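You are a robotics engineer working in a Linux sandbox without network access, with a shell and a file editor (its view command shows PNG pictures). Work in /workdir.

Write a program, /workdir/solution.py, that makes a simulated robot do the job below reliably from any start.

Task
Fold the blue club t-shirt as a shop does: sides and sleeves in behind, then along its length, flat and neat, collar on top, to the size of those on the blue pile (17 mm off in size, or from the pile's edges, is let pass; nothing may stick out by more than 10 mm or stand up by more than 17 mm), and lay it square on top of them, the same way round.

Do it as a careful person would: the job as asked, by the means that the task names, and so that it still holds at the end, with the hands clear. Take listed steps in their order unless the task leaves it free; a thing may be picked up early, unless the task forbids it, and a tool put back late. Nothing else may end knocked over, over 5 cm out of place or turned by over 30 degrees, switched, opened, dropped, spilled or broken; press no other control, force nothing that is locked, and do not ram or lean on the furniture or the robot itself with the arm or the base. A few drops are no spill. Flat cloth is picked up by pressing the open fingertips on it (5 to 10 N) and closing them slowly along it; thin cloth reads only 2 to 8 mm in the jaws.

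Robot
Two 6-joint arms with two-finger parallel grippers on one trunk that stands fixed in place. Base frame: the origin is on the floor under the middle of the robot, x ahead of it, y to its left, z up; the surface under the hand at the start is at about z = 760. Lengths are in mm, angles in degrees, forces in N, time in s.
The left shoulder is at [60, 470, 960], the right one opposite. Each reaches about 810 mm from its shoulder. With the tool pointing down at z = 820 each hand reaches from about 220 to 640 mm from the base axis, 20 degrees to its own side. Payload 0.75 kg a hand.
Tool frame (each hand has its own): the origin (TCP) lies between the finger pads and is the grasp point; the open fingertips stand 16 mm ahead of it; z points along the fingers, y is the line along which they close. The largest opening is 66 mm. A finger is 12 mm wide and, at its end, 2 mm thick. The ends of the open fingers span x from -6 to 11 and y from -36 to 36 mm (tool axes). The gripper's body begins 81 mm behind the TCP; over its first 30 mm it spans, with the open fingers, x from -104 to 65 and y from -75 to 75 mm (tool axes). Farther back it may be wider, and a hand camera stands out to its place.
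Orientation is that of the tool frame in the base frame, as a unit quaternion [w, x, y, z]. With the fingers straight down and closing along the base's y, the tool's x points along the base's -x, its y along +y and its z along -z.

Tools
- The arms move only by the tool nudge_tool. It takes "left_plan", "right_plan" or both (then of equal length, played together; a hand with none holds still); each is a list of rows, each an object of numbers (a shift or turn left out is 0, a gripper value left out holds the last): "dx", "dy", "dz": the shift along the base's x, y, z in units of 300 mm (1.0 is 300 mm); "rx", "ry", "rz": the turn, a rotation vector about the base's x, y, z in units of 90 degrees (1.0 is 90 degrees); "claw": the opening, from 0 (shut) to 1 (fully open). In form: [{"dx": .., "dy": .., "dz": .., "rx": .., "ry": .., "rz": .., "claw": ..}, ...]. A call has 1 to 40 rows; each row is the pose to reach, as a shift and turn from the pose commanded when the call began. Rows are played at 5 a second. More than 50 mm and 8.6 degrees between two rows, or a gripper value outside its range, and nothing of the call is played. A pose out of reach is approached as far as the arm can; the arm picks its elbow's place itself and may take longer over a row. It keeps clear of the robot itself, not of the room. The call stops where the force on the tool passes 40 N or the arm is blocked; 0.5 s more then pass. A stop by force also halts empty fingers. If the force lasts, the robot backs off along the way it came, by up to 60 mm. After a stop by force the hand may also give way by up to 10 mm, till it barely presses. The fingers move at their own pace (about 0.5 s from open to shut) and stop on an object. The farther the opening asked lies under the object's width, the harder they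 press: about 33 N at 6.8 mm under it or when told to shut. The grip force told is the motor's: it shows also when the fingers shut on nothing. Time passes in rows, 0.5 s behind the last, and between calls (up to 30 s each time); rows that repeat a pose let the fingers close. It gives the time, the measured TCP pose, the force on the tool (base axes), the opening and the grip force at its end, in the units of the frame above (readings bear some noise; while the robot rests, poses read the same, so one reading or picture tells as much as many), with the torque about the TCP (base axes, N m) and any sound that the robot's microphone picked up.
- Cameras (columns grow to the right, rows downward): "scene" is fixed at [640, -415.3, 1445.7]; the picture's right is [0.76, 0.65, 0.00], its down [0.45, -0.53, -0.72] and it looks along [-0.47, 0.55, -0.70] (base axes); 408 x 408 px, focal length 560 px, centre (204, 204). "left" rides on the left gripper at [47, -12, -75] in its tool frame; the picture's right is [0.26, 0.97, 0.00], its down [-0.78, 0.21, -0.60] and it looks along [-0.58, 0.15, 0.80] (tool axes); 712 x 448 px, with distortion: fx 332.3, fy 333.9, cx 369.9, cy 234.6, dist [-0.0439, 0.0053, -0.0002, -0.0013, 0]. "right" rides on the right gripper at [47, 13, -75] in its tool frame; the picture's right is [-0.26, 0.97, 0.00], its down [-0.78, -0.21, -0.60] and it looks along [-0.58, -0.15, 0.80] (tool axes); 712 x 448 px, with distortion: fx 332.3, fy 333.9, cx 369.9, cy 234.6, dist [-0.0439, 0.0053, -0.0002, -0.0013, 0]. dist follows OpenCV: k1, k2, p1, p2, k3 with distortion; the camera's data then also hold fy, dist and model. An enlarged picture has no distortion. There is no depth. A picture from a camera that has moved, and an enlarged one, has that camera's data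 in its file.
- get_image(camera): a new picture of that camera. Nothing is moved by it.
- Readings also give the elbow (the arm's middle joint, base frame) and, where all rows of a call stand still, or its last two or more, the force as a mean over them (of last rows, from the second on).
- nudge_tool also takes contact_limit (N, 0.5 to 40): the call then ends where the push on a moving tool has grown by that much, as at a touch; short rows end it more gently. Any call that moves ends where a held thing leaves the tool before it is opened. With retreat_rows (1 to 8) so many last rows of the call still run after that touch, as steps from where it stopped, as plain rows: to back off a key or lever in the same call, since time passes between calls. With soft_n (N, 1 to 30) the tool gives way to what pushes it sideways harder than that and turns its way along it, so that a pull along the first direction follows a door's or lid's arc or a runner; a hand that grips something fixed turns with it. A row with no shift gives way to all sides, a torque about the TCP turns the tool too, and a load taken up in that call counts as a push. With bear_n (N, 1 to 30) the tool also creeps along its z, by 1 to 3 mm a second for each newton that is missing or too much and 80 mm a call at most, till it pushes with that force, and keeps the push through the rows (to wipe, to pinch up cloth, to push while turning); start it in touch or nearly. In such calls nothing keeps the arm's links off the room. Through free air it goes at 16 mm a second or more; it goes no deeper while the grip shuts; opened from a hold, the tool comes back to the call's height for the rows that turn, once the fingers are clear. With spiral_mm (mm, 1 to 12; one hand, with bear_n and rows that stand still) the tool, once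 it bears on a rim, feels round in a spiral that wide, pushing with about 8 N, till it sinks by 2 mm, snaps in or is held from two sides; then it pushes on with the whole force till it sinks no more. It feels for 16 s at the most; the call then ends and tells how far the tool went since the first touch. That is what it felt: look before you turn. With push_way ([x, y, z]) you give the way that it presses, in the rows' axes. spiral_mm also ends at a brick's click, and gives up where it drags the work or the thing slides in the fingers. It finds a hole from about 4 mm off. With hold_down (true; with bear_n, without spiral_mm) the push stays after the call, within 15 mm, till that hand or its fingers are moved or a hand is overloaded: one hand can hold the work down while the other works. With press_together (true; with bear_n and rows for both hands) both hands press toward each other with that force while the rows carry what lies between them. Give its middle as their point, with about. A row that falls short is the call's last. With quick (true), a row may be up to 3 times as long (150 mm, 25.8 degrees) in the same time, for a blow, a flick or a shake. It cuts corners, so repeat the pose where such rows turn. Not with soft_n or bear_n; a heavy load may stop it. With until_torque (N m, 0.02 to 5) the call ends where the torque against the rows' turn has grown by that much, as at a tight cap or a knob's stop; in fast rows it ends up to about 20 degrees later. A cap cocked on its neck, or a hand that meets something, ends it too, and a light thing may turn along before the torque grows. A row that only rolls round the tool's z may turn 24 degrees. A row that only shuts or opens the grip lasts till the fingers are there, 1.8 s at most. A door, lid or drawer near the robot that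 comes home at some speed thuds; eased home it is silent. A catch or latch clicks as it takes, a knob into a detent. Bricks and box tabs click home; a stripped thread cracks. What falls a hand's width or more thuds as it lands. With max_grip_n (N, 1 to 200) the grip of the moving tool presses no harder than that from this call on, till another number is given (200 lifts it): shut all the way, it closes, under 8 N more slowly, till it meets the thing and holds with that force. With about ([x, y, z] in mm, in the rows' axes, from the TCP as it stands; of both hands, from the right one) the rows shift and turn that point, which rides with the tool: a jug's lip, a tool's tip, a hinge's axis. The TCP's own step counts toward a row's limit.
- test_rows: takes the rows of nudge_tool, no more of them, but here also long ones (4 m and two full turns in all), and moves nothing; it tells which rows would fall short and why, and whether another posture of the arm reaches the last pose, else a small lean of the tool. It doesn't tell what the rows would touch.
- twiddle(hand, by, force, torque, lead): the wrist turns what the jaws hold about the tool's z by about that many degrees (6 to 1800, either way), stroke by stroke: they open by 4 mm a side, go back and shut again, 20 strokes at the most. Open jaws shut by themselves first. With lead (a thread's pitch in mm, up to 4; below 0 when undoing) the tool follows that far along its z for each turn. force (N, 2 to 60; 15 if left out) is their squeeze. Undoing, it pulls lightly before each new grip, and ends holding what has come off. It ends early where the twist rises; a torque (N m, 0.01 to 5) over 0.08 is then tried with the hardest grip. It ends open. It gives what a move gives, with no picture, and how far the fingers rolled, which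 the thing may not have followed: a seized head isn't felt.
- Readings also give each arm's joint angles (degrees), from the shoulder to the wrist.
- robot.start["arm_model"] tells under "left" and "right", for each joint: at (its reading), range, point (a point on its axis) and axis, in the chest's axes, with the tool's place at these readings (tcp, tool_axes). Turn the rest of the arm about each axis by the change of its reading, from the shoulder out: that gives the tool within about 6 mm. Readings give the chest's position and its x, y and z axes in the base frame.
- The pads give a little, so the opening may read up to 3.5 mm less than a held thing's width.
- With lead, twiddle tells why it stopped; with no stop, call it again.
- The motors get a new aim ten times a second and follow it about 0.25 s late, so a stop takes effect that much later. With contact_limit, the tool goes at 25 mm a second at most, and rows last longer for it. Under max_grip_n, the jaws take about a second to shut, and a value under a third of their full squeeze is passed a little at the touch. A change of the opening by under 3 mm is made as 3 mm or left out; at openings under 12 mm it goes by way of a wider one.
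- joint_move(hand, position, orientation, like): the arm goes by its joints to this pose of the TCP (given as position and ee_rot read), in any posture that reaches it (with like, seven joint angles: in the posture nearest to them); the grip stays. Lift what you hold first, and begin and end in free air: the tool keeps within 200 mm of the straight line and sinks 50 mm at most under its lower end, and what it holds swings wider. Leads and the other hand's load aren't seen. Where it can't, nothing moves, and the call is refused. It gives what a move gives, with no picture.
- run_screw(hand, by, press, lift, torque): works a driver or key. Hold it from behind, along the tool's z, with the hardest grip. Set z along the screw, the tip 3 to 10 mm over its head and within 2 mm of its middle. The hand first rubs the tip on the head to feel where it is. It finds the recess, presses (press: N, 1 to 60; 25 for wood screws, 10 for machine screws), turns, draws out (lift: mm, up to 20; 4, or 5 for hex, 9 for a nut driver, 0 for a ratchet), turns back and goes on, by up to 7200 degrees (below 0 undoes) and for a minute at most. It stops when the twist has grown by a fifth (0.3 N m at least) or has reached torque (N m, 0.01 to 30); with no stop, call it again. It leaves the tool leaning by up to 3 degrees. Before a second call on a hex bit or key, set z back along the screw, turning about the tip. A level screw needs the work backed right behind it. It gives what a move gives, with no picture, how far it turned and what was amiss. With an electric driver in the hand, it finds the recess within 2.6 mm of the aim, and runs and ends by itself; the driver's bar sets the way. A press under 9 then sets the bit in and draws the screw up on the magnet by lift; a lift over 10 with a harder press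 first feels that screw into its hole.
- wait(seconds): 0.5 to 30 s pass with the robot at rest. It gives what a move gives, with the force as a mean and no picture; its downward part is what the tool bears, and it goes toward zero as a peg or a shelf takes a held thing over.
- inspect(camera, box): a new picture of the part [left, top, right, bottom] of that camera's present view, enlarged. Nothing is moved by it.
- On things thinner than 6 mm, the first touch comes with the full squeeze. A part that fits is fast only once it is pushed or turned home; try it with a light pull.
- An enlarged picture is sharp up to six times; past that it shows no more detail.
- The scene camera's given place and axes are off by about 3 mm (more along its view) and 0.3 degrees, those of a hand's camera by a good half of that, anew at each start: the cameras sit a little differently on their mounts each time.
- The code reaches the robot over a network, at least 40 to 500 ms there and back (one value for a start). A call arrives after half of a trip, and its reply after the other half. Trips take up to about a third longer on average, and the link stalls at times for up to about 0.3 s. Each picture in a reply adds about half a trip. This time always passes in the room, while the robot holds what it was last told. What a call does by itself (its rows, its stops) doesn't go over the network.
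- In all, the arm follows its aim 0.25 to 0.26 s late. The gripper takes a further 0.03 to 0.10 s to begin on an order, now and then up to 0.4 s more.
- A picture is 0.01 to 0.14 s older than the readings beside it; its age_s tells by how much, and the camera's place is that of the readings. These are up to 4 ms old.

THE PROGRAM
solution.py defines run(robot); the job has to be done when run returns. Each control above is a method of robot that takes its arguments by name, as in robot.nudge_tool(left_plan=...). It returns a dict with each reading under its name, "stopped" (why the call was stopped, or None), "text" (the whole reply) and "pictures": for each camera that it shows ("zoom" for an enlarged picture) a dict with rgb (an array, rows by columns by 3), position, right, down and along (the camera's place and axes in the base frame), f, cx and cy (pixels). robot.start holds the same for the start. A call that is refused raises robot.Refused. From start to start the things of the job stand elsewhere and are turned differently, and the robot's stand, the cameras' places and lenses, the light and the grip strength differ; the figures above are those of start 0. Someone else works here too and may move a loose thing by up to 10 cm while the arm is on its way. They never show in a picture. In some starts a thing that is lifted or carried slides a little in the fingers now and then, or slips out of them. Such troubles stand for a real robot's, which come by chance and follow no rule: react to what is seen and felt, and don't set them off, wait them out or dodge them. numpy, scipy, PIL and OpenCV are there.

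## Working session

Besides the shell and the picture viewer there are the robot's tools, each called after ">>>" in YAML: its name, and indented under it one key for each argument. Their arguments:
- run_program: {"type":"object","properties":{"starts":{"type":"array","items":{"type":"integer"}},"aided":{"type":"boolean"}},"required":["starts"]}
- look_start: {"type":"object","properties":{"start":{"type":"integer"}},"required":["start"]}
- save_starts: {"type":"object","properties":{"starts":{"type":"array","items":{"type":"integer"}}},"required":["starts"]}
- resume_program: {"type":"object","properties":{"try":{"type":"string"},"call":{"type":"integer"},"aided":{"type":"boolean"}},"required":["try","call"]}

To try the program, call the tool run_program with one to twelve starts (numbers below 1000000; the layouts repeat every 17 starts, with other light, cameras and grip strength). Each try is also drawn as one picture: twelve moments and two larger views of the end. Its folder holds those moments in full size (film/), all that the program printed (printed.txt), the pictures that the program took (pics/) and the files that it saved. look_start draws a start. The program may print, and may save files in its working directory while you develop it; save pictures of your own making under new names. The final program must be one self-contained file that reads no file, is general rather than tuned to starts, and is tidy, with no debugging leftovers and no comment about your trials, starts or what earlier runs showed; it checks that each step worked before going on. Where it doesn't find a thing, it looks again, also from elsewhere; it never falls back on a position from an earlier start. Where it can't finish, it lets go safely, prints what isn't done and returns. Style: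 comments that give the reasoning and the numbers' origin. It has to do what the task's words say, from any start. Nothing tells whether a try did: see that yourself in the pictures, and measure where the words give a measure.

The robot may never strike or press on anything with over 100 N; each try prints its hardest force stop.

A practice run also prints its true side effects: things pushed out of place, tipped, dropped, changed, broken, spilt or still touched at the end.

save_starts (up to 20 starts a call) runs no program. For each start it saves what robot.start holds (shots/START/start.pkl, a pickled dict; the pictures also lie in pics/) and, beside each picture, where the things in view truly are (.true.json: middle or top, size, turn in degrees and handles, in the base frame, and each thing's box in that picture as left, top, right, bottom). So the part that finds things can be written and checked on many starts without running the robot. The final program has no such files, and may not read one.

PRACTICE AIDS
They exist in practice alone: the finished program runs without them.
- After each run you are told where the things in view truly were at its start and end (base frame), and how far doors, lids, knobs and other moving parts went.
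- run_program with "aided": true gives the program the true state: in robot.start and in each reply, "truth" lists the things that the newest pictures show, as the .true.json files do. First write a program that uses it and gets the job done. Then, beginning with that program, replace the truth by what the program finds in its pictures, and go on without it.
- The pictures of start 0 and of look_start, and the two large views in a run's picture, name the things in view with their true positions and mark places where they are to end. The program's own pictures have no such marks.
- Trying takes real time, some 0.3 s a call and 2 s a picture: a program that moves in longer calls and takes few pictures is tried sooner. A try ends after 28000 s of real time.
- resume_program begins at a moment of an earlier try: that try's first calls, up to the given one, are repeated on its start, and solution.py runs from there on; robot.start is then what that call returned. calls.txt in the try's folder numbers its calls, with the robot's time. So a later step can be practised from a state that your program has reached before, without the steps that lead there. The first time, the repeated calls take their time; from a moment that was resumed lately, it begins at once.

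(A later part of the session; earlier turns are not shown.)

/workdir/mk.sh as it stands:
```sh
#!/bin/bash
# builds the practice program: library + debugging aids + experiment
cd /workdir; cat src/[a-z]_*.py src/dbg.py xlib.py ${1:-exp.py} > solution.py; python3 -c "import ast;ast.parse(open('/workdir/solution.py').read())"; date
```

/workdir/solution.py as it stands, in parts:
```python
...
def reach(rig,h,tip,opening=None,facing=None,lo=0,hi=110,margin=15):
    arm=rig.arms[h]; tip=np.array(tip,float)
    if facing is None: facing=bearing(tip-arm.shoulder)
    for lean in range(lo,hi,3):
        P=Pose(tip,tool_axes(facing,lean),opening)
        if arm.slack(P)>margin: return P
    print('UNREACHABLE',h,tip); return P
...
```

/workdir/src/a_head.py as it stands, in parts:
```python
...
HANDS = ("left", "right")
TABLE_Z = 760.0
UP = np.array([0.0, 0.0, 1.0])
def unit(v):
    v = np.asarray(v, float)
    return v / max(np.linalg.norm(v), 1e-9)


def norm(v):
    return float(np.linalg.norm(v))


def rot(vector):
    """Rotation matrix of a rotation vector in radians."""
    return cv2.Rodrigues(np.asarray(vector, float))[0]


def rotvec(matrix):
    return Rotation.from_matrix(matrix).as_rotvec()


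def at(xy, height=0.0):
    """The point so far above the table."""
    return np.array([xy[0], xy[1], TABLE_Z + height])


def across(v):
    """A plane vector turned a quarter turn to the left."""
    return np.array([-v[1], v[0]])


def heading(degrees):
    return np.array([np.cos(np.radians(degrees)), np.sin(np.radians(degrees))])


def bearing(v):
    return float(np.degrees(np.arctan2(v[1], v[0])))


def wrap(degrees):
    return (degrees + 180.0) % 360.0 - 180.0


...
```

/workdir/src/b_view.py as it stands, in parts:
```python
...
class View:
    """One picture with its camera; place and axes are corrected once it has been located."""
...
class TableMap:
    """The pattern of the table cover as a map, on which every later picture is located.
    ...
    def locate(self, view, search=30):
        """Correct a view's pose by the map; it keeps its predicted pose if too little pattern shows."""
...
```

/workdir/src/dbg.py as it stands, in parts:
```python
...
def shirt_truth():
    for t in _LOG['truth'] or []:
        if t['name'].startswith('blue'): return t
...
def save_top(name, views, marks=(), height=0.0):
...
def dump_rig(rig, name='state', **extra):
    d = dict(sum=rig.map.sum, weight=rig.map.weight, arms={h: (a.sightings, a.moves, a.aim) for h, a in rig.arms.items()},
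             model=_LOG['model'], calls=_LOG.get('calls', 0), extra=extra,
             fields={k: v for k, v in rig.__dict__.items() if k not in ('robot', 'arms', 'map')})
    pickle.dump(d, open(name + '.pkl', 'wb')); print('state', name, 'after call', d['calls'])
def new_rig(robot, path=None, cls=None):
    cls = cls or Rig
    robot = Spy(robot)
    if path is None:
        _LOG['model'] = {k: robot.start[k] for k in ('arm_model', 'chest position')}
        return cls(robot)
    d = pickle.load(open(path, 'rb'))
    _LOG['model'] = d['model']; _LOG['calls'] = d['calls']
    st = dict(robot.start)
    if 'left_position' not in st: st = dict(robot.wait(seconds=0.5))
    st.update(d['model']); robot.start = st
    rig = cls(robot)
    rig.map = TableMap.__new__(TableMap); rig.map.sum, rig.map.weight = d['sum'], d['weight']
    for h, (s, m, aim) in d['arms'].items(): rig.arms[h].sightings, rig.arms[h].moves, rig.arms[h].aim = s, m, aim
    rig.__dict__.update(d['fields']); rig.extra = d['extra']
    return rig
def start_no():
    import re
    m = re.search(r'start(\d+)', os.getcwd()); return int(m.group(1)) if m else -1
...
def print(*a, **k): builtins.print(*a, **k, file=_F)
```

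View /workdir/runs/011_start12/side.png

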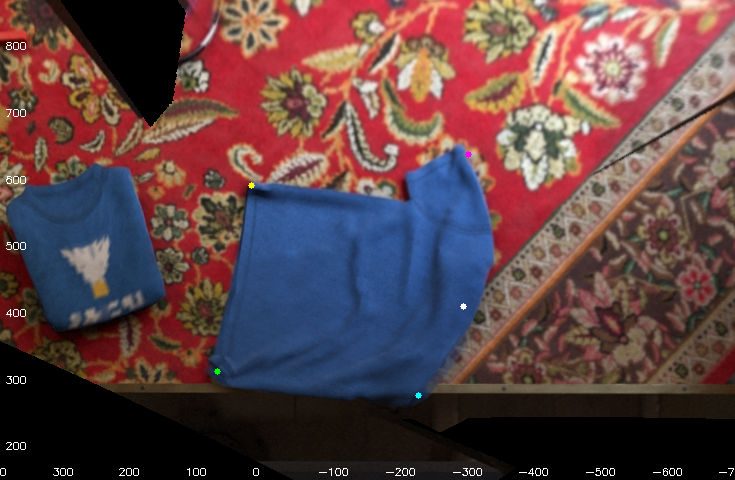

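View /workdir/start0/pics/000_scene.png

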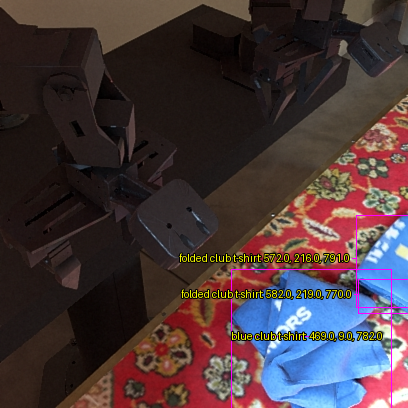

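```bash
cd /workdir; python3 -c "
import pickle,numpy as np
np.set_printoptions(precision=3,suppress=True,linewidth=150)
for s in (0,12):
    d=pickle.load(open(f'shots/{s}/start.pkl','rb'))
    print(d.keys())
    for h in ('left','right'):
        m=d['arm_model'][h]
        for k,v in m.items(): print(h,k,np.array(v).tolist())
    print(d['chest position'],d['chest axes'])
"; grep -h -o "hand out of reach.*" runs/*/log.txt | cut -c1-200 | sort | uniq | head -30
```

```text
dict_keys(['stopped', 'text', 'clock', 'left_position', 'left_ee_rot', 'left_ft_force', 'left_ft_torque', 'left_grip_width', 'left_gripper_force', 'left_joint angles', 'left_elbow', 'right_position', 'right_ee_rot', 'right_ft_force', 'right_ft_torque', 'right_grip_width', 'right_gripper_force', 'right_joint angles', 'right_elbow', 'chest position', 'chest axes', 'pictures', 'arm_model'])
left at [52.15, 18.06, 0.0, 70.23, 0.0, 92.95, 51.89]
left range [[-175.0, 175.0], [-104.0, 70.0], [0.0, 0.0], [2.0, 178.0], [-175.0, 175.0], [-105.0, 126.0], [-175.0, 175.0]]
left point [[60.0, 470.0, -48.0], [60.0, 470.0, 0.0], [60.0, 470.0, 0.0], [151.8, 351.9, 266.8], [274.5, 194.0, 272.7], [335.8, 115.1, 275.7], [334.4, 116.9, 171.0]]
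left axis [[0.0, 0.0, -1.0], [0.7897, 0.6136, 0.0], [0.0, 0.0, 0.0], [0.7897, 0.6136, 0.0], [-0.6133, 0.7893, -0.0299], [0.7897, 0.6136, 0.0], [0.0133, -0.017, 0.9998]]
left slides [False, False, False, False, False, False, False]
left tcp [333.2, 118.5, 76.0]
left tool_axes [[-0.9999, 0.0037, 0.0125], [0.004, 0.9998, 0.017], [-0.0125, 0.017, -0.9998]]
right at [40.3, 6.28, 0.0, 82.41, -0.03, 92.58, 40.08]
right range [[-175.0, 175.0], [-104.0, 70.0], [0.0, 0.0], [2.0, 178.0], [-175.0, 175.0], [-105.0, 126.0], [-175.0, 175.0]]
right point [[60.0, -470.0, -48.1], [60.0, -470.0, 0.0], [60.0, -470.0, 0.0], [130.2, -410.5, 291.7], [282.7, -281.1, 296.2], [358.9, -216.5, 298.5], [357.2, -218.0, 193.8]]
right axis [[0.0, 0.0, 1.0], [-0.6468, 0.7626, 0.0], [0.0, 0.0, 0.0], [-0.6468, 0.7626, 0.0], [0.7624, 0.6467, 0.0228], [-0.6468, 0.7626, -0.0006], [-0.0166, -0.0148, -0.9998]]
right slides [False, False, False, False, False, False, False]
right tcp [355.7, -219.4, 98.8]
right tool_axes [[-0.9999, -0.0029, 0.0158], [-0.0032, 0.9999, -0.0148], [-0.0158, -0.0148, -0.9998]]
[0.1, -0.1, 960.0] [[1.0, 0.0, 0.0], [0.0, 1.0, 0.0], [0.0, 0.0, 1.0]]
dict_keys(['stopped', 'text', 'clock', 'left_position', 'left_ee_rot', 'left_ft_force', 'left_ft_torque', 'left_grip_width', 'left_gripper_force', 'left_joint angles', 'left_elbow', 'right_position', 'right_ee_rot', 'right_ft_force', 'right_ft_torque', 'right_grip_width', 'right_gripper_force', 'right_joint angles', 'right_elbow', 'chest position', 'chest axes', 'pictures', 'arm_model'])
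left at [52.15, 18.12, 0.0, 73.58, 0.0, 89.64, 51.98]
left range [[-175.0, 175.0], [-104.0, 70.0], [0.0, 0.0], [2.0, 178.0], [-175.0, 175.0], [-105.0, 126.0], [-175.0, 175.0]]
left point [[60.0, 470.0, -48.0], [60.0, 470.0, 0.0], [60.0, 470.0, 0.0], [152.0, 351.6, 266.6], [274.6, 193.8, 260.7], [336.0, 114.8, 257.7], [334.5, 116.8, 153.0]]
left axis [[0.0, 0.0, -1.0], [0.7896, 0.6136, 0.0], [0.0, 0.0, 0.0], [0.7896, 0.6136, 0.0], [-0.6133, 0.7893, 0.0296], [0.7896, 0.6136, -0.0001], [0.0144, -0.0184, 0.9997]]
left slides [False, False, False, False, False, False, False]
left tcp [333.2, 118.5, 58.0]
left tool_axes [[-0.9999, 0.002, 0.0136], [0.0023, 0.9998, 0.0184], [-0.0136, 0.0184, -0.9997]]
right at [59.85, 9.1, 0.0, 75.55, -0.01, 96.6, 59.54]
right range [[-175.0, 175.0], [-104.0, 70.0], [0.0, 0.0], [2.0, 178.0], [-175.0, 175.0], [-105.0, 126.0], [-175.0, 175.0]]
right point [[60.0, -470.0, -48.1], [60.0, -470.0, 0.0], [60.0, -470.0, 0.0], [113.4, -378.1, 286.8], [213.4, -205.9, 305.5], [263.4, -119.8, 314.8], [262.2, -121.8, 210.1]]
right axis [[0.0, 0.0, 1.0], [-0.8647, 0.5022, 0.0], [0.0, 0.0, 0.0], [-0.8647, 0.5022, 0.0], [0.5, 0.861, 0.0933], [-0.8647, 0.5022, -0.0001], [-0.0109, -0.0189, -0.9998]]
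right slides [False, False, False, False, False, False, False]
right tcp [261.3, -123.6, 115.1]
right tool_axes [[-0.9999, -0.0045, 0.0102], [-0.0047, 0.9998, -0.0189], [-0.0101, -0.0189, -0.9998]]
[0.1, 0.1, 960.0] [[1.0, 0.0, 0.0], [0.0, 1.0, 0.0], [0.0, 0.0, 1.0]]
hand out of reach, approached as far as the arm can: row 1 (row 1: the arm can't take that pose from this posture; short by 12.0 mm and 2.0 degrees)
hand out of reach, approached as far as the arm can: row 1 (row 1: the arm can't take that pose from this posture; short by 26.0 mm and 6.0 degrees)
hand out of reach, approached as far as the arm can: row 1 (row 1: the arm can't take that pose from this posture; short by 27.0 mm and 3.0 degrees)
hand out of reach, approached as far as the arm can: row 1 (row 1: the arm can't take that pose from this posture; short by 30.0 mm and 6.0 degrees)
hand out of reach, approached as far as the arm can: row 1 (row 1: the arm can't take that pose from this posture; short by 39.0 mm and 8.0 degrees)
hand out of reach, approached as far as the arm can: row 11 (row 11: joint 5 at its end (1 is at the shoulder); short by 29.0 mm and 4.0 degrees)
hand out of reach, approached as far as the arm can: row 2 (row 2: joint 2 at its end (1 is at the shoulder); short by 0.0 mm and 0.0 degrees)
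hand out of reach, approached as far as the arm can: row 2 (row 2: joint 2 at its end (1 is at the shoulder); short by 3.0 mm and 0.0 degrees)
hand out of reach, approached as far as the arm can: row 2 (row 2: the arm is stretched; short by 18.0 mm and 0.0 degrees)
hand out of reach, approached as far as the arm can: row 8 (row 8: the arm can't take that pose from this posture; short by 15.0 mm and 3.0 degrees)
hand out of reach, approached as far as the arm can: row 8 (row 8: the arm is stretched; short by 24.0 mm and 6.0 degrees)
```

```bash
cd /workdir; cp src/c_arm.py old_c_arm.py; cat > src/c_arm.py <<'EOF'

# ---------------------------------------------------------------- arms

TIP = np.array([2.5, 0.0, 16.0])   # middle of the fingertips in the tool frame
JAWS = 66.0
# Front corners of the gripper's body, from the fingertips (tool axes).
BODY = np.array([[x, y, -97.0] for x in (-106.0, 63.0) for y in (-75.0, 75.0)])
UPPER_ARM_KINK = 11.3   # the line shoulder-elbow leans this much more than the shoulder joint reads


def tool_axes(facing, lean=0.0):
    """Fingers level on the table; the tool leans by `lean` degrees, its tips toward `facing`.

    The hand camera looks toward `facing` too, and the fingers close across it.
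    """
    ahead = np.r_[heading(facing), 0.0]
    z = -UP * np.cos(np.radians(lean)) + ahead * np.sin(np.radians(lean))
    y = np.cross(UP, ahead)
    return np.array([np.cross(y, z), y, z]).T


class Pose:
    """Where the fingertips truly are to be, with the tool's axes and the opening in mm."""

    def __init__(self, tip, axes, opening=None):
        self.tip, self.axes, self.opening = np.array(tip, float), axes, opening

    def shifted(self, by, opening=None):
        return Pose(self.tip + by, self.axes, opening)

    def steps_to(self, other, step, turn):
        angle = np.degrees(norm(rotvec(other.axes @ self.axes.T)))
        return int(np.ceil(max(1, norm(other.tip - self.tip) / step, angle / turn)))

    def toward(self, other, share):
        turn = rot(rotvec(other.axes @ self.axes.T) * share)
        opening = other.opening
        if opening is not None and self.opening is not None:
            opening = self.opening + (opening - self.opening) * share
        return Pose(self.tip + (other.tip - self.tip) * share, turn @ self.axes, opening)


class Arm:
    """One arm's geometry, and the gap between its readings and the truth."""

    def __init__(self, name, start):
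        self.name = name
        model = start["arm_model"][name]
        points = np.array(model["point"]) + start["chest position"]
        self.shoulder = points[1]
        self.upper, self.fore = norm(points[3] - points[1]), norm(points[5] - points[3])
        self.hand = norm(np.array(model["tcp"]) + start["chest position"] - points[5])
        self.most_shoulder, self.most_bend = model["range"][1][1], model["range"][5][1]
        self.sightings = []
        self.moves = 0
        self.read(start)
        self.aim = (self.tcp, self.axes)

    def read(self, reply):
        w, x, y, z = reply[self.name + "_ee_rot"]
        self.tcp = np.array(reply[self.name + "_position"], float)
        self.axes = Rotation.from_quat([x, y, z, w]).as_matrix()
        self.opening = reply[self.name + "_grip_width"]

    def jacobian(self, tcp, axes):
        """How the tool moves and turns with each of the six joints, elbow up."""
        wrist = tcp - axes[:, 2] * self.hand
        out = unit(wrist - self.shoulder)
        span = min(norm(wrist - self.shoulder), self.upper + self.fore - 0.1)
        pitch = unit([-out[1], out[0], 0.0])
        along = (self.upper ** 2 - self.fore ** 2 + span ** 2) / (2 * span)
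        elbow = self.shoulder + out * along + np.cross(out, pitch) * np.sqrt(self.upper ** 2 - along ** 2)
        forearm = unit(wrist - elbow)
        bend = np.cross(forearm, axes[:, 2])
        bend = unit(bend * np.sign(bend @ pitch + 0.3 * norm(bend)) + 0.05 * pitch)
        points = np.array([self.shoulder, self.shoulder, elbow, wrist, wrist, wrist])
        directions = np.array([UP, pitch, pitch, forearm, bend, axes[:, 2]])
        return np.vstack([np.cross(directions, tcp - points).T, directions.T])

    def note(self, view):
        """Learn from a located picture how far the tool is from its reading."""
        turn = view.axes @ view.told_axes.T
        shift = view.place + turn @ (self.tcp - view.told_place) - self.tcp
        scale = np.array([2.0] * 3 + [0.012] * 3)   # how well a picture tells it (mm, radians)
        rows = self.jacobian(self.tcp, self.axes) / scale[:, None]
        self.sightings.append((self.tcp, self.moves, rows.T @ rows, rows.T @ (np.r_[shift, rotvec(turn)] / scale)))

    def error(self, tcp, axes):
        """Shift and turn from reading to truth, as joint offsets fitted to near and recent sightings."""
        if not self.sightings:
            return np.zeros(6)
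        places, moves, normals, sides = map(np.array, zip(*self.sightings[-40:]))
        weights = (0.5 + np.linalg.norm(places - tcp, axis=1) / 100 + 0.3 * np.minimum(self.moves - moves, 3)) ** -2
        offsets = np.linalg.solve(np.eye(6) / 0.04 ** 2 + np.tensordot(weights, normals, 1), weights @ sides)
        return self.jacobian(tcp, axes) @ offsets

    def truth_of(self, tcp, axes, opening=None):
        error = self.error(tcp, axes)
        axes = rot(error[3:]) @ axes
        return Pose(tcp + error[:3] + axes @ TIP, axes, opening)

    def reading_for(self, pose):
        """The reading at which the tool truly has this pose."""
        tcp = pose.tip - pose.axes @ TIP
        error = self.error(tcp, pose.axes)
        error = self.error(tcp - error[:3], rot(-error[3:]) @ pose.axes)
        return tcp - error[:3], rot(-error[3:]) @ pose.axes

    def spare(self, tip, axes):
        """Degrees (or mm of clearance) left to the nearest limit, for a stack of tool axes."""
        error = self.error(tip - axes[0] @ TIP, axes[0])
        pointing = axes[:, :, 2] @ rot(-error[3:]).T
        wrist = tip - error[:3] - axes @ TIP - pointing * self.hand - self.shoulder
        span, radius = np.linalg.norm(wrist, axis=1), np.linalg.norm(wrist[:, :2], axis=1)
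        cosine = (self.upper ** 2 - self.fore ** 2 + span ** 2) / (2 * span * self.upper)
        upper = np.arctan2(radius, wrist[:, 2]) - np.arccos(np.minimum(cosine, 1))
        elbow = self.upper * np.c_[wrist[:, :2] * (np.sin(upper) / radius)[:, None], np.cos(upper)]
        bend = np.degrees(np.arccos(np.clip(np.sum((wrist - elbow) * pointing, 1) / self.fore, -1, 1)))
        clearance = tip[2] + (axes @ BODY.T)[:, 2].min(1) - TABLE_Z
        # Kept in hand: 12 mm of stretch, 1.5 degrees at the shoulder, 6 at the wrist,
        # 10 from the straight wrist (where its joints flip), and 8 mm under the gripper's body.
        return np.min([(self.upper + self.fore - 12 - span) / 5, bend - 10, self.most_bend - 6 - bend, clearance - 8,
                       self.most_shoulder - 1.5 - np.degrees(upper) + UPPER_ARM_KINK], 0)

    def leaned(self, pose, way=None):
        """The pose, leaned toward `way` (degrees; else away from the shoulder) no more than the arm
        needs to reach it, and what is then spare."""
        way = bearing(pose.tip - self.shoulder) if way is None else way
        turns = np.outer(np.radians(np.arange(0, 110, 1.0)), np.r_[-across(heading(way)), 0])
        axes = Rotation.from_rotvec(turns).as_matrix() @ pose.axes
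        spare = self.spare(pose.tip, axes)
        best = np.argmax(np.minimum(spare, 0))
        return Pose(pose.tip, axes[best], pose.opening), spare[best]

    def within_reach(self, pose):
        """The pose with the lean that it needs; if no lean will do, it is drawn in toward the shoulder."""
        inward = np.r_[unit((self.shoulder - pose.tip)[:2]), 0.0]
        for short in range(0, 300, 3):
            near, spare = self.leaned(pose.shifted(inward * short, pose.opening))
            if spare >= 0:
                break
        return near

    def upright(self, tip, opening=None, turn=0.0):
        """Fingers down at `tip`, turned so much from the way that the arm points."""
        return Pose(tip, tool_axes(bearing(tip - self.shoulder) + turn), opening)

    def level(self, tip, facing=None):
        """A pose with both fingertips at the height of `tip`, facing as near to `facing` as
        the arm can; None where that is out of reach."""
        straight = bearing(tip - self.shoulder)
        turn = 0.0 if facing is None else wrap(facing - straight)
        for share in np.linspace(1, 0, 1 + int(abs(turn) / 4 + 0.99)):
            pose, spare = self.leaned(self.upright(tip, None, turn * share), straight + turn * share)
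            if spare >= 0.5:
                return pose
        return None


class Rig:
    """Both arms and their cameras."""

    def __init__(self, robot):
        self.robot = robot
        self.arms = {hand: Arm(hand, robot.start) for hand in HANDS}
        self.map = None

    def pose(self, hand):
        """Where the hand truly is."""
        arm = self.arms[hand]
        return arm.truth_of(arm.tcp, arm.axes, arm.opening)

    def aimed(self, hand):
        """The true pose that belongs to the robot's present aim."""
        return self.arms[hand].truth_of(*self.arms[hand].aim)

    def rows(self, plans):
        """The poses as readings, split where a step would pass the limit of 50 mm and 8.6 degrees."""
        last = {hand: Pose(*self.arms[hand].aim) for hand in plans}
        rows = []
        for poses in zip(*plans.values()):
            row = {hand: Pose(*self.arms[hand].reading_for(pose), pose.opening) for hand, pose in zip(plans, poses)}
            parts = max(last[hand].steps_to(row[hand], 49.0, 8.4) for hand in plans)
            rows += [{hand: last[hand].toward(row[hand], (i + 1) / parts) for hand in plans} for i in range(parts)]
            last = row
        return rows

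    def play(self, plans, **options):
        """Play rows of poses, as many for each hand; True if they were played to their end."""
        rows = self.rows(plans)
        for first in range(0, len(rows), 40):
            part, arguments = rows[first:first + 40], {}
            for hand in plans:
                tcp, axes = self.arms[hand].aim
                arguments[hand + "_plan"] = plan = []
                for pose in (row[hand] for row in part):
                    values = np.r_[(pose.tip - tcp) / 300, rotvec(pose.axes @ axes.T) / (np.pi / 2)]
                    plan.append(dict(zip(("dx", "dy", "dz", "rx", "ry", "rz"), map(float, values))))
                    if pose.opening is not None:
                        plan[-1]["claw"] = float(np.clip(pose.opening / JAWS, 0, 1))
            reply = self.robot.nudge_tool(**arguments, **options)
            cut = bool(reply["stopped"]) or "out of reach" in reply["text"]
            for hand, arm in self.arms.items():
                arm.read(reply)
                if hand in plans:
                    end = part[-1][hand]
                    arm.moves += 1
                    # After a stop or a press, the robot's aim is near the tool again.
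                    lost = cut or "bear_n" in options or norm(end.tip - arm.tcp) > 25
                    arm.aim = (arm.tcp, arm.axes) if lost else (end.tip, end.axes)
            if cut:
                return False
        return True

    def go(self, paths, step=42.0, turn=7.5, stay=0, **options):
        """Lead the hands through their waypoints, in step with each other, leaning them as reach demands."""
        paths = {hand: [self.aimed(hand)] + [self.arms[hand].within_reach(pose) for pose in
                                             (path if isinstance(path, list) else [path])]
                 for hand, path in paths.items()}
        plans = {hand: [] for hand in paths}
        for leg in range(len(next(iter(paths.values()))) - 1):
            count = max(path[leg].steps_to(path[leg + 1], step, turn) for path in paths.values())
            for hand, path in paths.items():
                plans[hand] += [self.arms[hand].within_reach(path[leg].toward(path[leg + 1], (i + 1) / count))
                                for i in range(count)]
        return self.play({hand: plan + plan[-1:] * stay for hand, plan in plans.items()}, **options)

    def settle(self, tips, tolerance=2.5, tries=3):
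        """Friction leaves the arms up to a centimetre short: aim beyond by what is missing."""
        for _ in range(tries):
            gaps = {hand: tip - self.pose(hand).tip for hand, tip in tips.items()}
            gaps = {hand: gap for hand, gap in gaps.items() if norm(gap) > tolerance}
            if not gaps or not self.go({hand: self.aimed(hand).shifted(gap) for hand, gap in gaps.items()}):
                break

    def view(self, hand, picture):
        """A hand camera's picture, with its pose as far as the arm's errors are known."""
        arm = self.arms[hand]
        view = View(picture, hand, arm.opening)
        error = arm.error(arm.tcp, arm.axes)
        turn = rot(error[3:])
        view.place = arm.tcp + error[:3] + turn @ (view.told_place - arm.tcp)
        view.axes = turn @ view.told_axes
        return view

    def look(self, hand):
        view = self.view(hand, self.robot.get_image(camera=hand)["pictures"][hand])
        if self.map is not None and self.map.locate(view):
            self.arms[hand].note(view)
        return view

EOF
python3 - <<'EOF'
import re
s=open('/workdir/src/dbg.py').read()
s=s.replace("""    for h, (s, m, aim) in d['arms'].items(): rig.arms[h].sightings, rig.arms[h].moves, rig.arms[h].aim = s, m, aim
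""","""    for h, (s, m, aim) in d['arms'].items():
        sc = np.array([2.0] * 3 + [0.012] * 3)
        s = [e if len(e) == 4 else (e[0], e[4], (e[2] / sc[:, None]).T @ (e[2] / sc[:, None]), (e[2] / sc[:, None]).T @ (e[3] / sc)) for e in s]
        rig.arms[h].sightings, rig.arms[h].moves, rig.arms[h].aim = s, m, aim
""")
open('/workdir/src/dbg.py','w').write(s)
EOF
cat > xlib.py <<'EOF'
SIDE={'left':1,'right':-1}
def setup(rig):
    robot=rig.robot
    views=[View(robot.start['pictures']['scene'],'scene')]+[rig.view(h,robot.start['pictures'][h]) for h in HANDS]
    for x,y,lean,f in ((330,230,0,-15),(420,160,15,-30)):
        rig.go({'left':Pose([x,y,1110],tool_axes(f,lean),66),'right':Pose([x,-y,1110],tool_axes(-f,lean),66)})
        views+=[rig.look(h) for h in HANDS]
    rig.map=TableMap(views)
    for h,v in zip(HANDS,views[-2:]): rig.arms[h].note(v)
    return views
def U(rig,h,tip,opening=None,turn=0): return rig.arms[h].upright(np.array(tip,float),opening,turn)
def survey(rig,name,marks=(),height=8,n=2):
    views=[]
    for L,R in (([330,100,1080],[330,-300,1080]),([400,130,1050],[420,-230,1050]))[:n]:
        rig.go({'left':Pose(L,tool_axes(-40,-6),66),'right':Pose(R,tool_axes(15,-6),66)})
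        views+=[rig.look(h) for h in HANDS]
    t=shirt_truth()
    if t: print(name,t); marks=list(marks)+t['own_corners']+[t['neck']]
    save_top(name,views,marks,height)
    return views
def peek(rig,h,target,place):
    d=np.array(target,float)-place
    lean=90+np.degrees(np.arctan2(d[2],norm(d[:2])))-25
    rig.go({h:Pose(place,tool_axes(bearing(d),lean),66)})
    return rig.look(h)
def pinch2(rig,poses,opening=44,bear=4,hover=60,low=6):
    rig.go({h:P.shifted(UP*hover,66) for h,P in poses.items()})
    for h in poses: rig.look(h)
    rig.go({h:P.shifted(UP*20,opening) for h,P in poses.items()})
    rig.settle({h:P.tip+UP*20 for h,P in poses.items()},3,2)
    off={h:(P.tip+UP*low-rig.pose(h).tip) for h,P in poses.items()}
    base={h:Pose(rig.aimed(h).tip+off[h],P.axes,opening) for h,P in poses.items()}
    rig.go(base,step=14)
    print('low',{h:rig.pose(h).tip-P.tip for h,P in poses.items()})
    kw=dict(bear_n=bear) if bear else {}
    if bear:
        rig.play({h:[rig.aimed(h)]*3 for h in base},**kw)
        print('pressed',{h:rig.pose(h).tip-P.tip for h,P in poses.items()})
    for h in poses: rig.robot.get_image(camera=h)
    rig.play({h:[rig.aimed(h).shifted(0,0)] for h in base},**kw)
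    for h in poses: rig.robot.get_image(camera=h)
    print('shut',{h:(rig.pose(h).tip-P.tip,rig.arms[h].opening) for h,P in poses.items()})
def tr(rig,cam='left'):
    t=shirt_truth(); return np.array(t['own_corners']+[t['neck']]),t
def letgo(rig,hs=HANDS,o=30):
    rig.go({h:[rig.aimed(h).shifted(0,o),rig.aimed(h).shifted(UP*90,o)] for h in hs})
def pairp(rig,*ws):
    P=[{'left':U(rig,'left',at(a,za)),'right':U(rig,'right',at(b,zb))} for a,za,b,zb in ws]
    return {h:[p[h] for p in P] for h in HANDS}
def arc(rig,ends,h_end=18,n=8,rise=0.75,facing=None):
    paths={}
    for h,q in ends.items():
        P=rig.pose(h); p=P.tip; q=at(q,h_end); r=norm((q-p)[:2])/2
        path=[]
        for a in np.linspace(0,np.pi,n+1)[1:]:
            s=(1-np.cos(a))/2; tip=p+(q-p)*s+UP*rise*r*np.sin(a)
            f=bearing(-P.axes[:,0]) if facing is None else facing[h]
            path.append(Pose(tip,tool_axes(f)))
        paths[h]=path
    rig.go(paths,step=30)
    rig.settle({h:at(q,h_end) for h,q in ends.items()})
    print('arc end',{h:rig.pose(h).tip-at(q,h_end) for h,q in ends.items()})
EOF
cat > t_reach.py <<'EOF'
import pickle,time
exec(open('src/a_head.py').read()+open('src/b_view.py').read()+open('src/c_arm.py').read())
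np.set_printoptions(precision=1,suppress=True)
d=pickle.load(open('shots/12/start.pkl','rb'))
a=Arm('left',d)
for h in (0,45,100,200,400,500,670):
  out=[]
  for r in range(150,830,5):
    tip=at(a.shoulder[:2]+heading(-45)*r,h)
    P,s=a.leaned(a.upright(tip))
    if s>=0: out.append((r,round(np.degrees(np.arccos(-P.axes[2,2])))))
  print(h,out[0],out[-1],[o for o in out if o[0]%50==0])
t=time.time()
for i in range(100): a.within_reach(a.upright(at([600,0],50)))
print((time.time()-t)*10,'ms')
P=a.level(at([550,0]),40); print(bearing(-P.axes[:,0]),np.degrees(np.arccos(-P.axes[2,2])))
EOF
python3 t_reach.py
```

```text
0 (150, 0) (745, 53) [(150, 0), (200, 0), (250, 0), (300, 0), (350, 0), (400, 0), (450, 0), (500, 0), (550, 0), (600, 3), (650, 16), (700, 31)]
45 (150, 0) (770, 72) [(150, 0), (200, 0), (250, 0), (300, 0), (350, 0), (400, 0), (450, 0), (500, 0), (550, 0), (600, 4), (650, 17), (700, 31), (750, 48)]
100 (150, 0) (790, 79) [(150, 0), (200, 0), (250, 0), (300, 0), (350, 0), (400, 0), (450, 0), (500, 0), (550, 0), (600, 6), (650, 19), (700, 32), (750, 48)]
200 (150, 0) (805, 88) [(150, 0), (200, 0), (250, 0), (300, 0), (350, 0), (400, 0), (450, 0), (500, 0), (550, 0), (600, 13), (650, 26), (700, 39), (750, 54), (800, 87)]
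400 (150, 0) (780, 103) [(150, 0), (200, 0), (250, 0), (300, 0), (350, 0), (400, 0), (450, 8), (500, 19), (550, 29), (600, 40), (650, 50), (700, 63), (750, 78)]
500 (150, 18) (740, 109) [(150, 18), (200, 15), (250, 14), (300, 14), (350, 16), (400, 23), (450, 32), (500, 40), (550, 48), (600, 58), (650, 68), (700, 81)]
670 (180, 56) (640, 109) [(200, 56), (250, 57), (300, 60), (350, 63), (400, 67), (450, 72), (500, 78), (550, 86), (600, 96)]
0.430910587310791 ms
-27.85302453266577 25.999999999999996
```

```bash
cd /workdir; python3 - <<'EOF'
s=open('src/c_arm.py').read()
s=s.replace('''    def leaned(self, pose, way=None):''','''    def leaned(self, pose, way=None, extra=0.0):''')
s=s.replace('''        spare = self.spare(pose.tip, axes)
''','''        spare = self.spare(pose.tip, axes) - extra
''')
s=s.replace('''straight + turn * share)
            if spare >= 0.5:''','''straight + turn * share, 0.5)
            if spare >= 0:''')
open('src/c_arm.py','w').write(s)
EOF
python3 t_reach.py | tail -1
cat > exp.py <<'EOF'
def run(robot):
    rig=new_rig(robot,'/workdir/runs/011_start12/side.pkl')
    L,R=rig.arms['left'],rig.arms['right']
    a=np.array([591,19.])+unit([-1,-1])*14; b=np.array([637,-306.])+unit([-1,0.1])*10
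    pinch2(rig,{'left':L.level(at(a)),'right':R.level(at(b))})
    D=norm(a-b)
    def W(a,ang,za,zb=None): a=np.array(a,float); return (a,za,a+heading(ang)*D,za if zb is None else zb)
    rig.go(pairp(rig,W((560,30),-85,150),W((470,50),-88,330),W((380,70),-88,480)))
    rig.robot.get_image(camera='scene'); print(tr(rig))
    rig.go(pairp(rig,W((300,70),-85,470),W((290,70),-82,320,380),W((460,70),-74,150,230),W((570,70),-66,55,130)))
    rig.robot.get_image(camera='scene'); K,t=tr(rig); print(K)
    for h in HANDS: rig.look(h)
    dump_rig(rig,'held')
    K,t=tr(rig)
    d=unit((K[3]-K[0])[:2]); d=rot([0,0,np.radians(15)])[:2,:2]@d; n=across(d); print('d',d,'n',n)
    H=K[0][:2]+n*159
    qa=H+n*(30+10)+d*10; qb=H+n*(-57+10)+d*315
    p={h:rig.pose(h).tip for h in HANDS}
    q={'left':at(qa,20),'right':at(qb,20)}
    rig.go({h:[U(rig,h,p[h]+(q[h]-p[h])*s+UP*u) for s,u in ((0.4,20),(0.75,18),(1,0))] for h in HANDS},step=25)
    rig.settle(q); letgo(rig)
    survey(rig,'fold1',[qa,qb]); dump_rig(rig,'fold1')
EOF
./mk.sh
```

```text
0.08645615725542656 42.0
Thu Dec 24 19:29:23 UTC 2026
```

>>> resume_program:
  try: "011_start12"
  call: 112
  aided: true

```text
start 12: the program ran to its end; ended at 287 s after 30 calls; force stops 0; side effects: none; picture: runs/012_start12/film.png
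truly, at the start (base frame, mm): blue club t-shirt middle [456.0, -50.0, 782.0], its own corners (two of the hem, then the upper outer ends) [[507.0, -28.0, 763.0], [451.0, -55.0, 762.0], [425.0, 13.0, 761.0], [495.0, -166.0, 762.0]], the middle of its top edge [409.0, -83.0, 762.0], 22% lying open; folded club t-shirt middle [488.0, 257.0, 791.0], turned -72.0 degrees; folded club t-shirt middle [497.0, 267.0, 770.0], turned -74.0 degrees
truly, at the end (base frame, mm): blue club t-shirt middle [451.0, -119.0, 770.0], its own corners (two of the hem, then the upper outer ends) [[323.0, 79.0, 765.0], [499.0, 119.0, 777.0], [519.0, -184.0, 795.0], [324.0, -166.0, 762.0]], the middle of its top edge [491.0, -289.0, 763.0], 61% lying open; folded club t-shirt middle [488.0, 257.0, 791.0], turned -72.0 degrees; folded club t-shirt middle [497.0, 267.0, 770.0], turned -74.0 degrees
```

```bash
cd /workdir; cat runs/012_start12/log.txt | cut -c1-300; ls runs/012_start12/pics
```

```text
   #113 t=234.8 real=1 n=9  l:[572.9, 14.2, 824.4] w=66.0 F=[-15.1, 12.5, 1.1] r:[624.8, -311.4, 834.3] w=66.0 F=[-18.8, -4.9, 0.5] 
   #116 t=238.9 real=2 n=1  l:[577.0, 11.9, 791.7] w=43.9 F=[-0.3, 0.8, 2.3] r:[627.5, -310.7, 794.0] w=43.9 F=[-14.7, -3.6, 1.8] 
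   #117 t=240.0 real=1 n=1  l:[573.7, 14.6, 781.9] w=43.9 F=[7.9, -8.1, 0.0] 
   #118 t=241.1 real=2 n=1  l:[572.5, 16.2, 782.1] w=43.9 F=[-7.8, 5.5, -1.3] r:[628.4, -310.6, 793.6] w=43.9 F=[-18.8, -5.1, 1.1] 
   #119 t=242.2 real=3 n=1  l:[576.3, 12.8, 785.5] w=43.9 F=[-5.9, 5.1, 0.3] r:[629.8, -311.4, 782.8] w=43.9 F=[-17.9, -4.3, 2.3] 
low {'left': array([ 1.7, -0.8, 15.3]), 'right': array([0.3, 1.1, 7. ])}
   #120 t=243.8 real=5 n=3 {'bear_n': 4} l:[579.9, 10.1, 781.0] w=43.9 F=[-16.7, 14.2, 2.3] r:[630.5, -311.3, 778.2] w=43.9 F=[-19.2, -4.2, 6.5] 
pressed {'left': array([ 5.6, -3.8, 10.8]), 'right': array([1.1, 1.2, 2.4])}
   #123 t=250.9 real=22 n=1 {'bear_n': 4} l:[582.5, 7.8, 779.5] w=2.9 F=[-2.6, 1.5, 2.4] r:[633.2, -309.8, 778.0] w=2.4 F=[-1.4, 1.0, 8.2] 
shut {'left': (array([ 8.4, -6.3,  9.5]), 2.9), 'right': (array([3.9, 2.9, 2.2]), 2.4)}
   #126 t=256.4 real=16 n=15  l:[388.5, 71.7, 1242.0] w=2.9 F=[0.7, 1.0, -4.9] r:[401.0, -254.3, 1246.6] w=2.2 F=[1.2, -0.3, -4.6] 
(array([[ 407.,  141.,  938.],
       [ 388.,   69., 1232.],
       [ 409., -248., 1240.],
       [ 378., -151.,  778.],
       [ 400., -292.,  999.]]), {'name': 'blue club t-shirt', 'centre': [392.0, -105.0, 1035.0], 'corners': [[396.0, 139.0, 955.0], [407.0, -307.0, 1044.0], [415.0, -310.0, 1049.0], [423.0, 139.0, 945.0]], 'top_z': 1246.0, 'own_corners': [[407.0, 141.0, 938.0], [388.0, 69.0, 1232.0], [409.0, -248.0,
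   #128 t=261.6 real=17 n=18  l:[567.7, 71.9, 830.2] w=2.9 F=[-2.8, 1.7, 1.1] r:[689.3, -230.7, 892.7] w=2.4 F=[-16.3, -5.9, -0.3] 
[[ 325.   78.  765.]
 [ 566.   71.  817.]
 [ 701. -226.  887.]
 [ 325. -166.  762.]
 [ 491. -287.  763.]]
state held after call 131
d [ 0.3 -1. ] n [1.  0.3]
   #132 t=267.8 real=15 n=10  l:[519.7, 117.0, 789.6] w=2.9 F=[-1.9, 1.3, -0.3] r:[519.9, -209.7, 785.8] w=2.4 F=[13.5, 7.3, -1.8] 
   #133 t=268.8 real=6 n=1  l:[521.3, 121.2, 790.2] w=2.9 F=[12.8, -10.2, -2.5] r:[512.6, -204.4, 788.6] w=2.2 F=[-1.3, -0.4, -4.4] 
   #134 t=269.9 real=5 n=1  l:[520.2, 123.2, 790.3] w=2.9 F=[1.7, -3.2, -3.1] r:[519.1, -200.6, 800.0] w=2.2 F=[-6.3, -3.8, -1.0] 
   #135 t=271.0 real=5 n=1  l:[522.1, 122.2, 796.7] w=2.9 F=[-7.2, 4.3, -2.3] r:[520.8, -199.3, 800.2] w=2.2 F=[6.2, 3.7, -0.5] 
   #136 t=277.6 real=23 n=4  l:[524.9, 122.5, 878.1] w=29.8 F=[0.1, 1.2, -5.0] r:[518.6, -201.2, 879.1] w=30.2 F=[-0.3, 0.0, -4.9] 
   #137 t=280.0 real=3 n=7  l:[343.0, 94.2, 1092.1] w=65.8 F=[-0.6, 3.3, -5.6] r:[340.1, -306.4, 1092.5] w=66.0 F=[7.5, 5.3, 5.1] 
   #140 t=285.4 real=3 n=3  l:[408.2, 126.7, 1070.6] w=65.8 F=[-12.6, 11.2, -6.9] r:[428.6, -242.7, 1064.3] w=66.0 F=[-10.2, -6.9, -5.8] 
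fold1 {'name': 'blue club t-shirt', 'centre': [451.0, -119.0, 770.0], 'corners': [[323.0, 79.0, 765.0], [346.0, -267.0, 771.0], [566.0, -279.0, 770.0], [539.0, 101.0, 771.0]], 'top_z': 804.0, 'own_corners': [[323.0, 79.0, 765.0], [499.0, 119.0, 777.0], [519.0, -184.0, 795.0], [324.0, -166.0, 762.0]]
state fold1 after call 142
145_right.json
145_right.png
147_left.json
147_left.png
148_right.json
148_right.png
155_left.json
155_left.png
156_right.json
156_right.png
158_left.json
158_left.png
159_right.json
159_right.png
162_scene.json
162_scene.png
164_scene.json
164_scene.png
165_left.json
165_left.png
166_right.json
166_right.png
174_left.json
174_left.png
175_right.json
175_right.png
177_left.json
177_left.png
178_right.json
178_right.png
```

View /workdir/runs/012_start12/fold1.png

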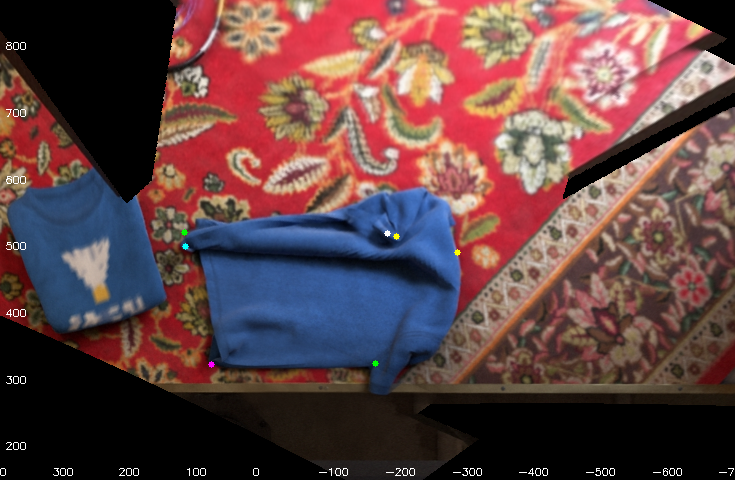

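View /workdir/runs/012_start12/film.png

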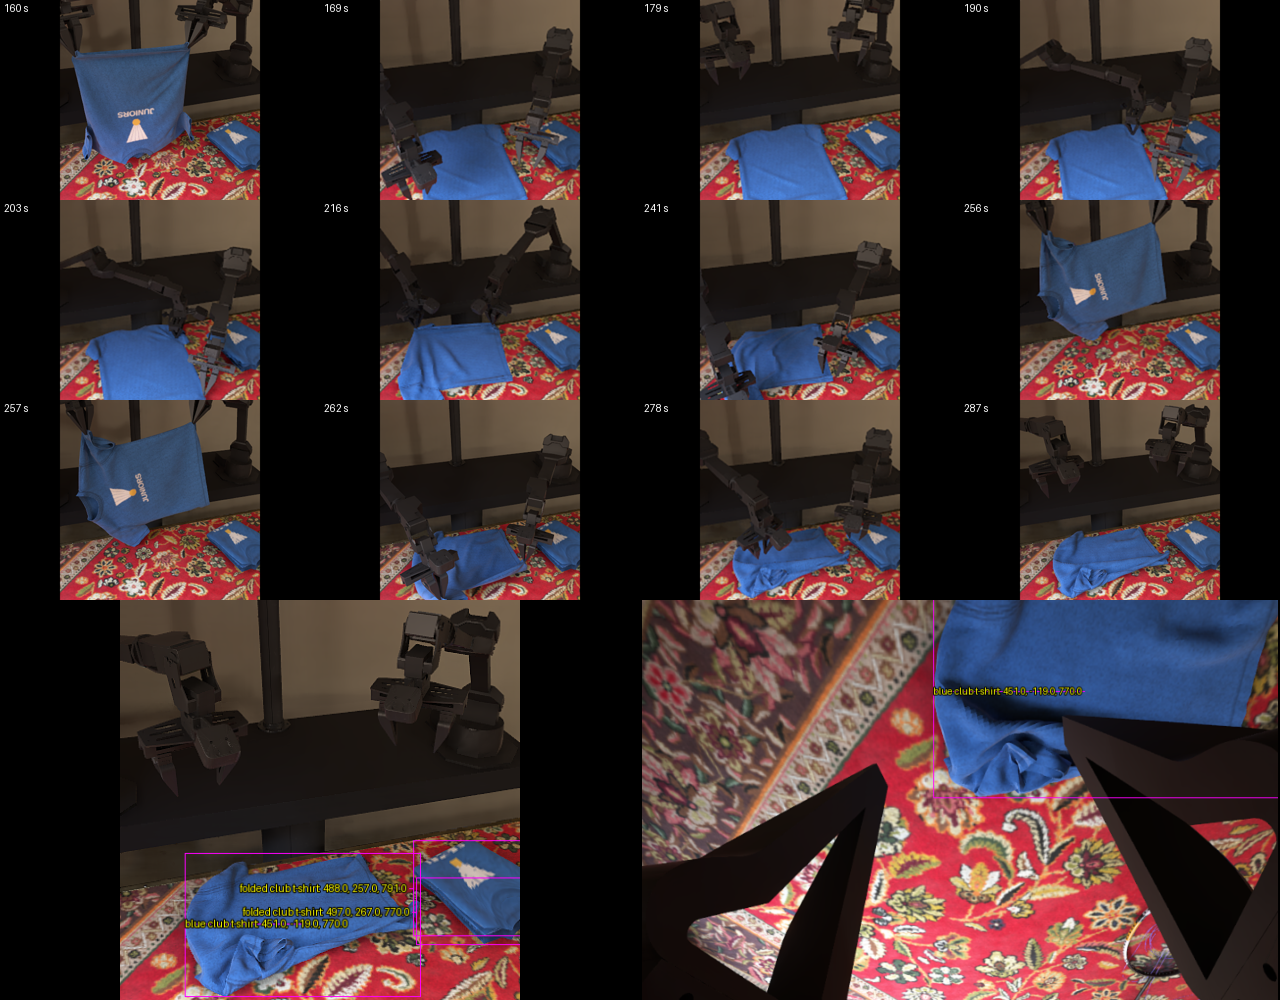

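```bash
cd /workdir; cat mont.py; ls runs/012_start12/film; python3 mont.py 2 480 runs/012_start12/film/08* runs/012_start12/film/09* runs/012_start12/film/10* runs/012_start12/film/11*
```

```text
import sys,cv2,numpy as np,os
def mont(files,out,cols=2,h=448):
    ims=[]
    for f in files:
        i=cv2.imread(f) if isinstance(f,str) else f
        i=cv2.resize(i,(int(i.shape[1]*h/i.shape[0]),h),interpolation=cv2.INTER_AREA if i.shape[0]>h else cv2.INTER_LINEAR)
        if isinstance(f,str): cv2.putText(i,os.path.basename(f)[:-4],(4,16),0,0.5,(0,255,255),1)
        ims.append(i)
    w=max(i.shape[1] for i in ims)
    ims=[np.pad(i,((0,0),(0,w-i.shape[1]),(0,0))) for i in ims]
    while len(ims)%cols: ims.append(ims[0]*0)
    cv2.imwrite(out,np.vstack([np.hstack(ims[k:k+cols]) for k in range(0,len(ims),cols)]))
if __name__=='__main__':
    mont(sys.argv[3:],'v/m.png',int(sys.argv[1]),int(sys.argv[2]))
00_160s.png
01_169s.png
02_179s.png
03_190s.png
04_203s.png
05_216s.png
06_241s.png
07_256s.png
08_257s.png
09_262s.png
10_278s.png
11_287s.png
```

View /workdir/v/m.png

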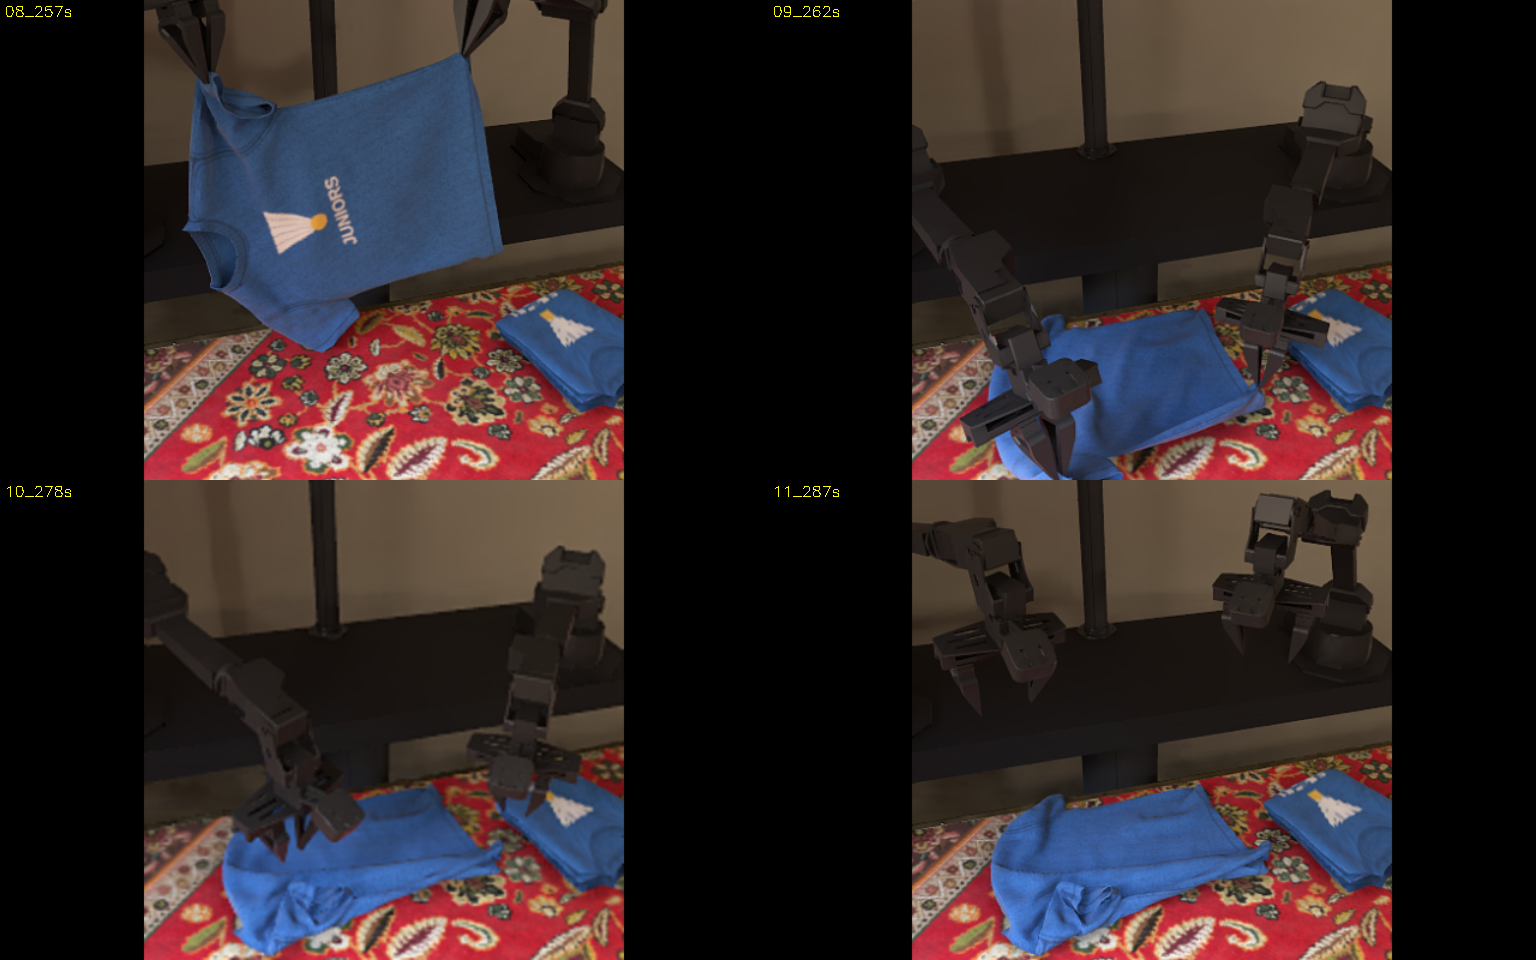

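```bash
cd /workdir; cat > exp.py <<'EOF'
def run(robot):
    rig=new_rig(robot,'/workdir/runs/012_start12/held.pkl')
    L,R=rig.arms['left'],rig.arms['right']
    def W(x,za,zb): return ((x,55),za,(x,-258),zb)
    rig.go(pairp(rig,W(540,200,273),W(520,430,503),W(655,410,483)),stay=3)
    print(tr(rig))
    rig.go(pairp(rig,W(650,385,458),W(600,355,428),W(480,245,318),W(350,120,193),W(280,52,125)),step=25)
    rig.robot.get_image(camera='scene'); K,t=tr(rig); print(K)
    for h in HANDS: rig.look(h)
    dump_rig(rig,'held')
    far=K[0][0]; xc=far-157; print('xc',xc)
    p={h:rig.pose(h).tip for h in HANDS}
    q={'left':at((xc-36,p['left'][1]),22),'right':at((xc+42,p['right'][1]),22)}
    rig.go({h:[U(rig,h,p[h]+(q[h]-p[h])*s+UP*u*(1 if h=='right' else 0.5)) for s,u in ((0.4,30),(0.75,30),(1,0))] for h in HANDS},step=20)
    rig.settle(q,3,2); letgo(rig)
    survey(rig,'fold1',list(q.values())); dump_rig(rig,'fold1')
    K,t=tr(rig); a=K[0][:2]+unit([-1,-1])*12; b=K[3][:2]+unit([-1,0.1])*10
    pinch2(rig,{'left':L.level(at(a)),'right':R.level(at(b))})
    p={h:rig.pose(h).tip for h in HANDS}
    arc(rig,{h:(2*(xc+97)-p[h][0],p[h][1]) for h in HANDS},h_end=30)
    letgo(rig); survey(rig,'fold2'); dump_rig(rig,'fold2')
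EOF
./mk.sh
```

```text
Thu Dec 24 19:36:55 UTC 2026
```

>>> resume_program:
  try: "012_start12"
  call: 131
  aided: true

```text
start 12: the program ran to its end; ended at 325 s after 36 calls; force stops 0; side effects: none; picture: runs/013_start12/film.png
truly, at the start (base frame, mm): blue club t-shirt middle [456.0, -50.0, 782.0], its own corners (two of the hem, then the upper outer ends) [[507.0, -28.0, 763.0], [451.0, -55.0, 762.0], [425.0, 13.0, 761.0], [495.0, -166.0, 762.0]], the middle of its top edge [409.0, -83.0, 762.0], 22% lying open; folded club t-shirt middle [488.0, 257.0, 791.0], turned -72.0 degrees; folded club t-shirt middle [497.0, 267.0, 770.0], turned -74.0 degrees
truly, at the end (base frame, mm): blue club t-shirt middle [410.0, -150.0, 770.0], its own corners (two of the hem, then the upper outer ends) [[432.0, 80.0, 772.0], [402.0, 62.0, 780.0], [461.0, -275.0, 780.0], [373.0, -241.0, 799.0]], the middle of its top edge [435.0, -353.0, 762.0], 43% lying open; folded club t-shirt middle [488.0, 257.0, 791.0], turned -72.0 degrees; folded club t-shirt middle [497.0, 267.0, 770.0], turned -74.0 degrees
```

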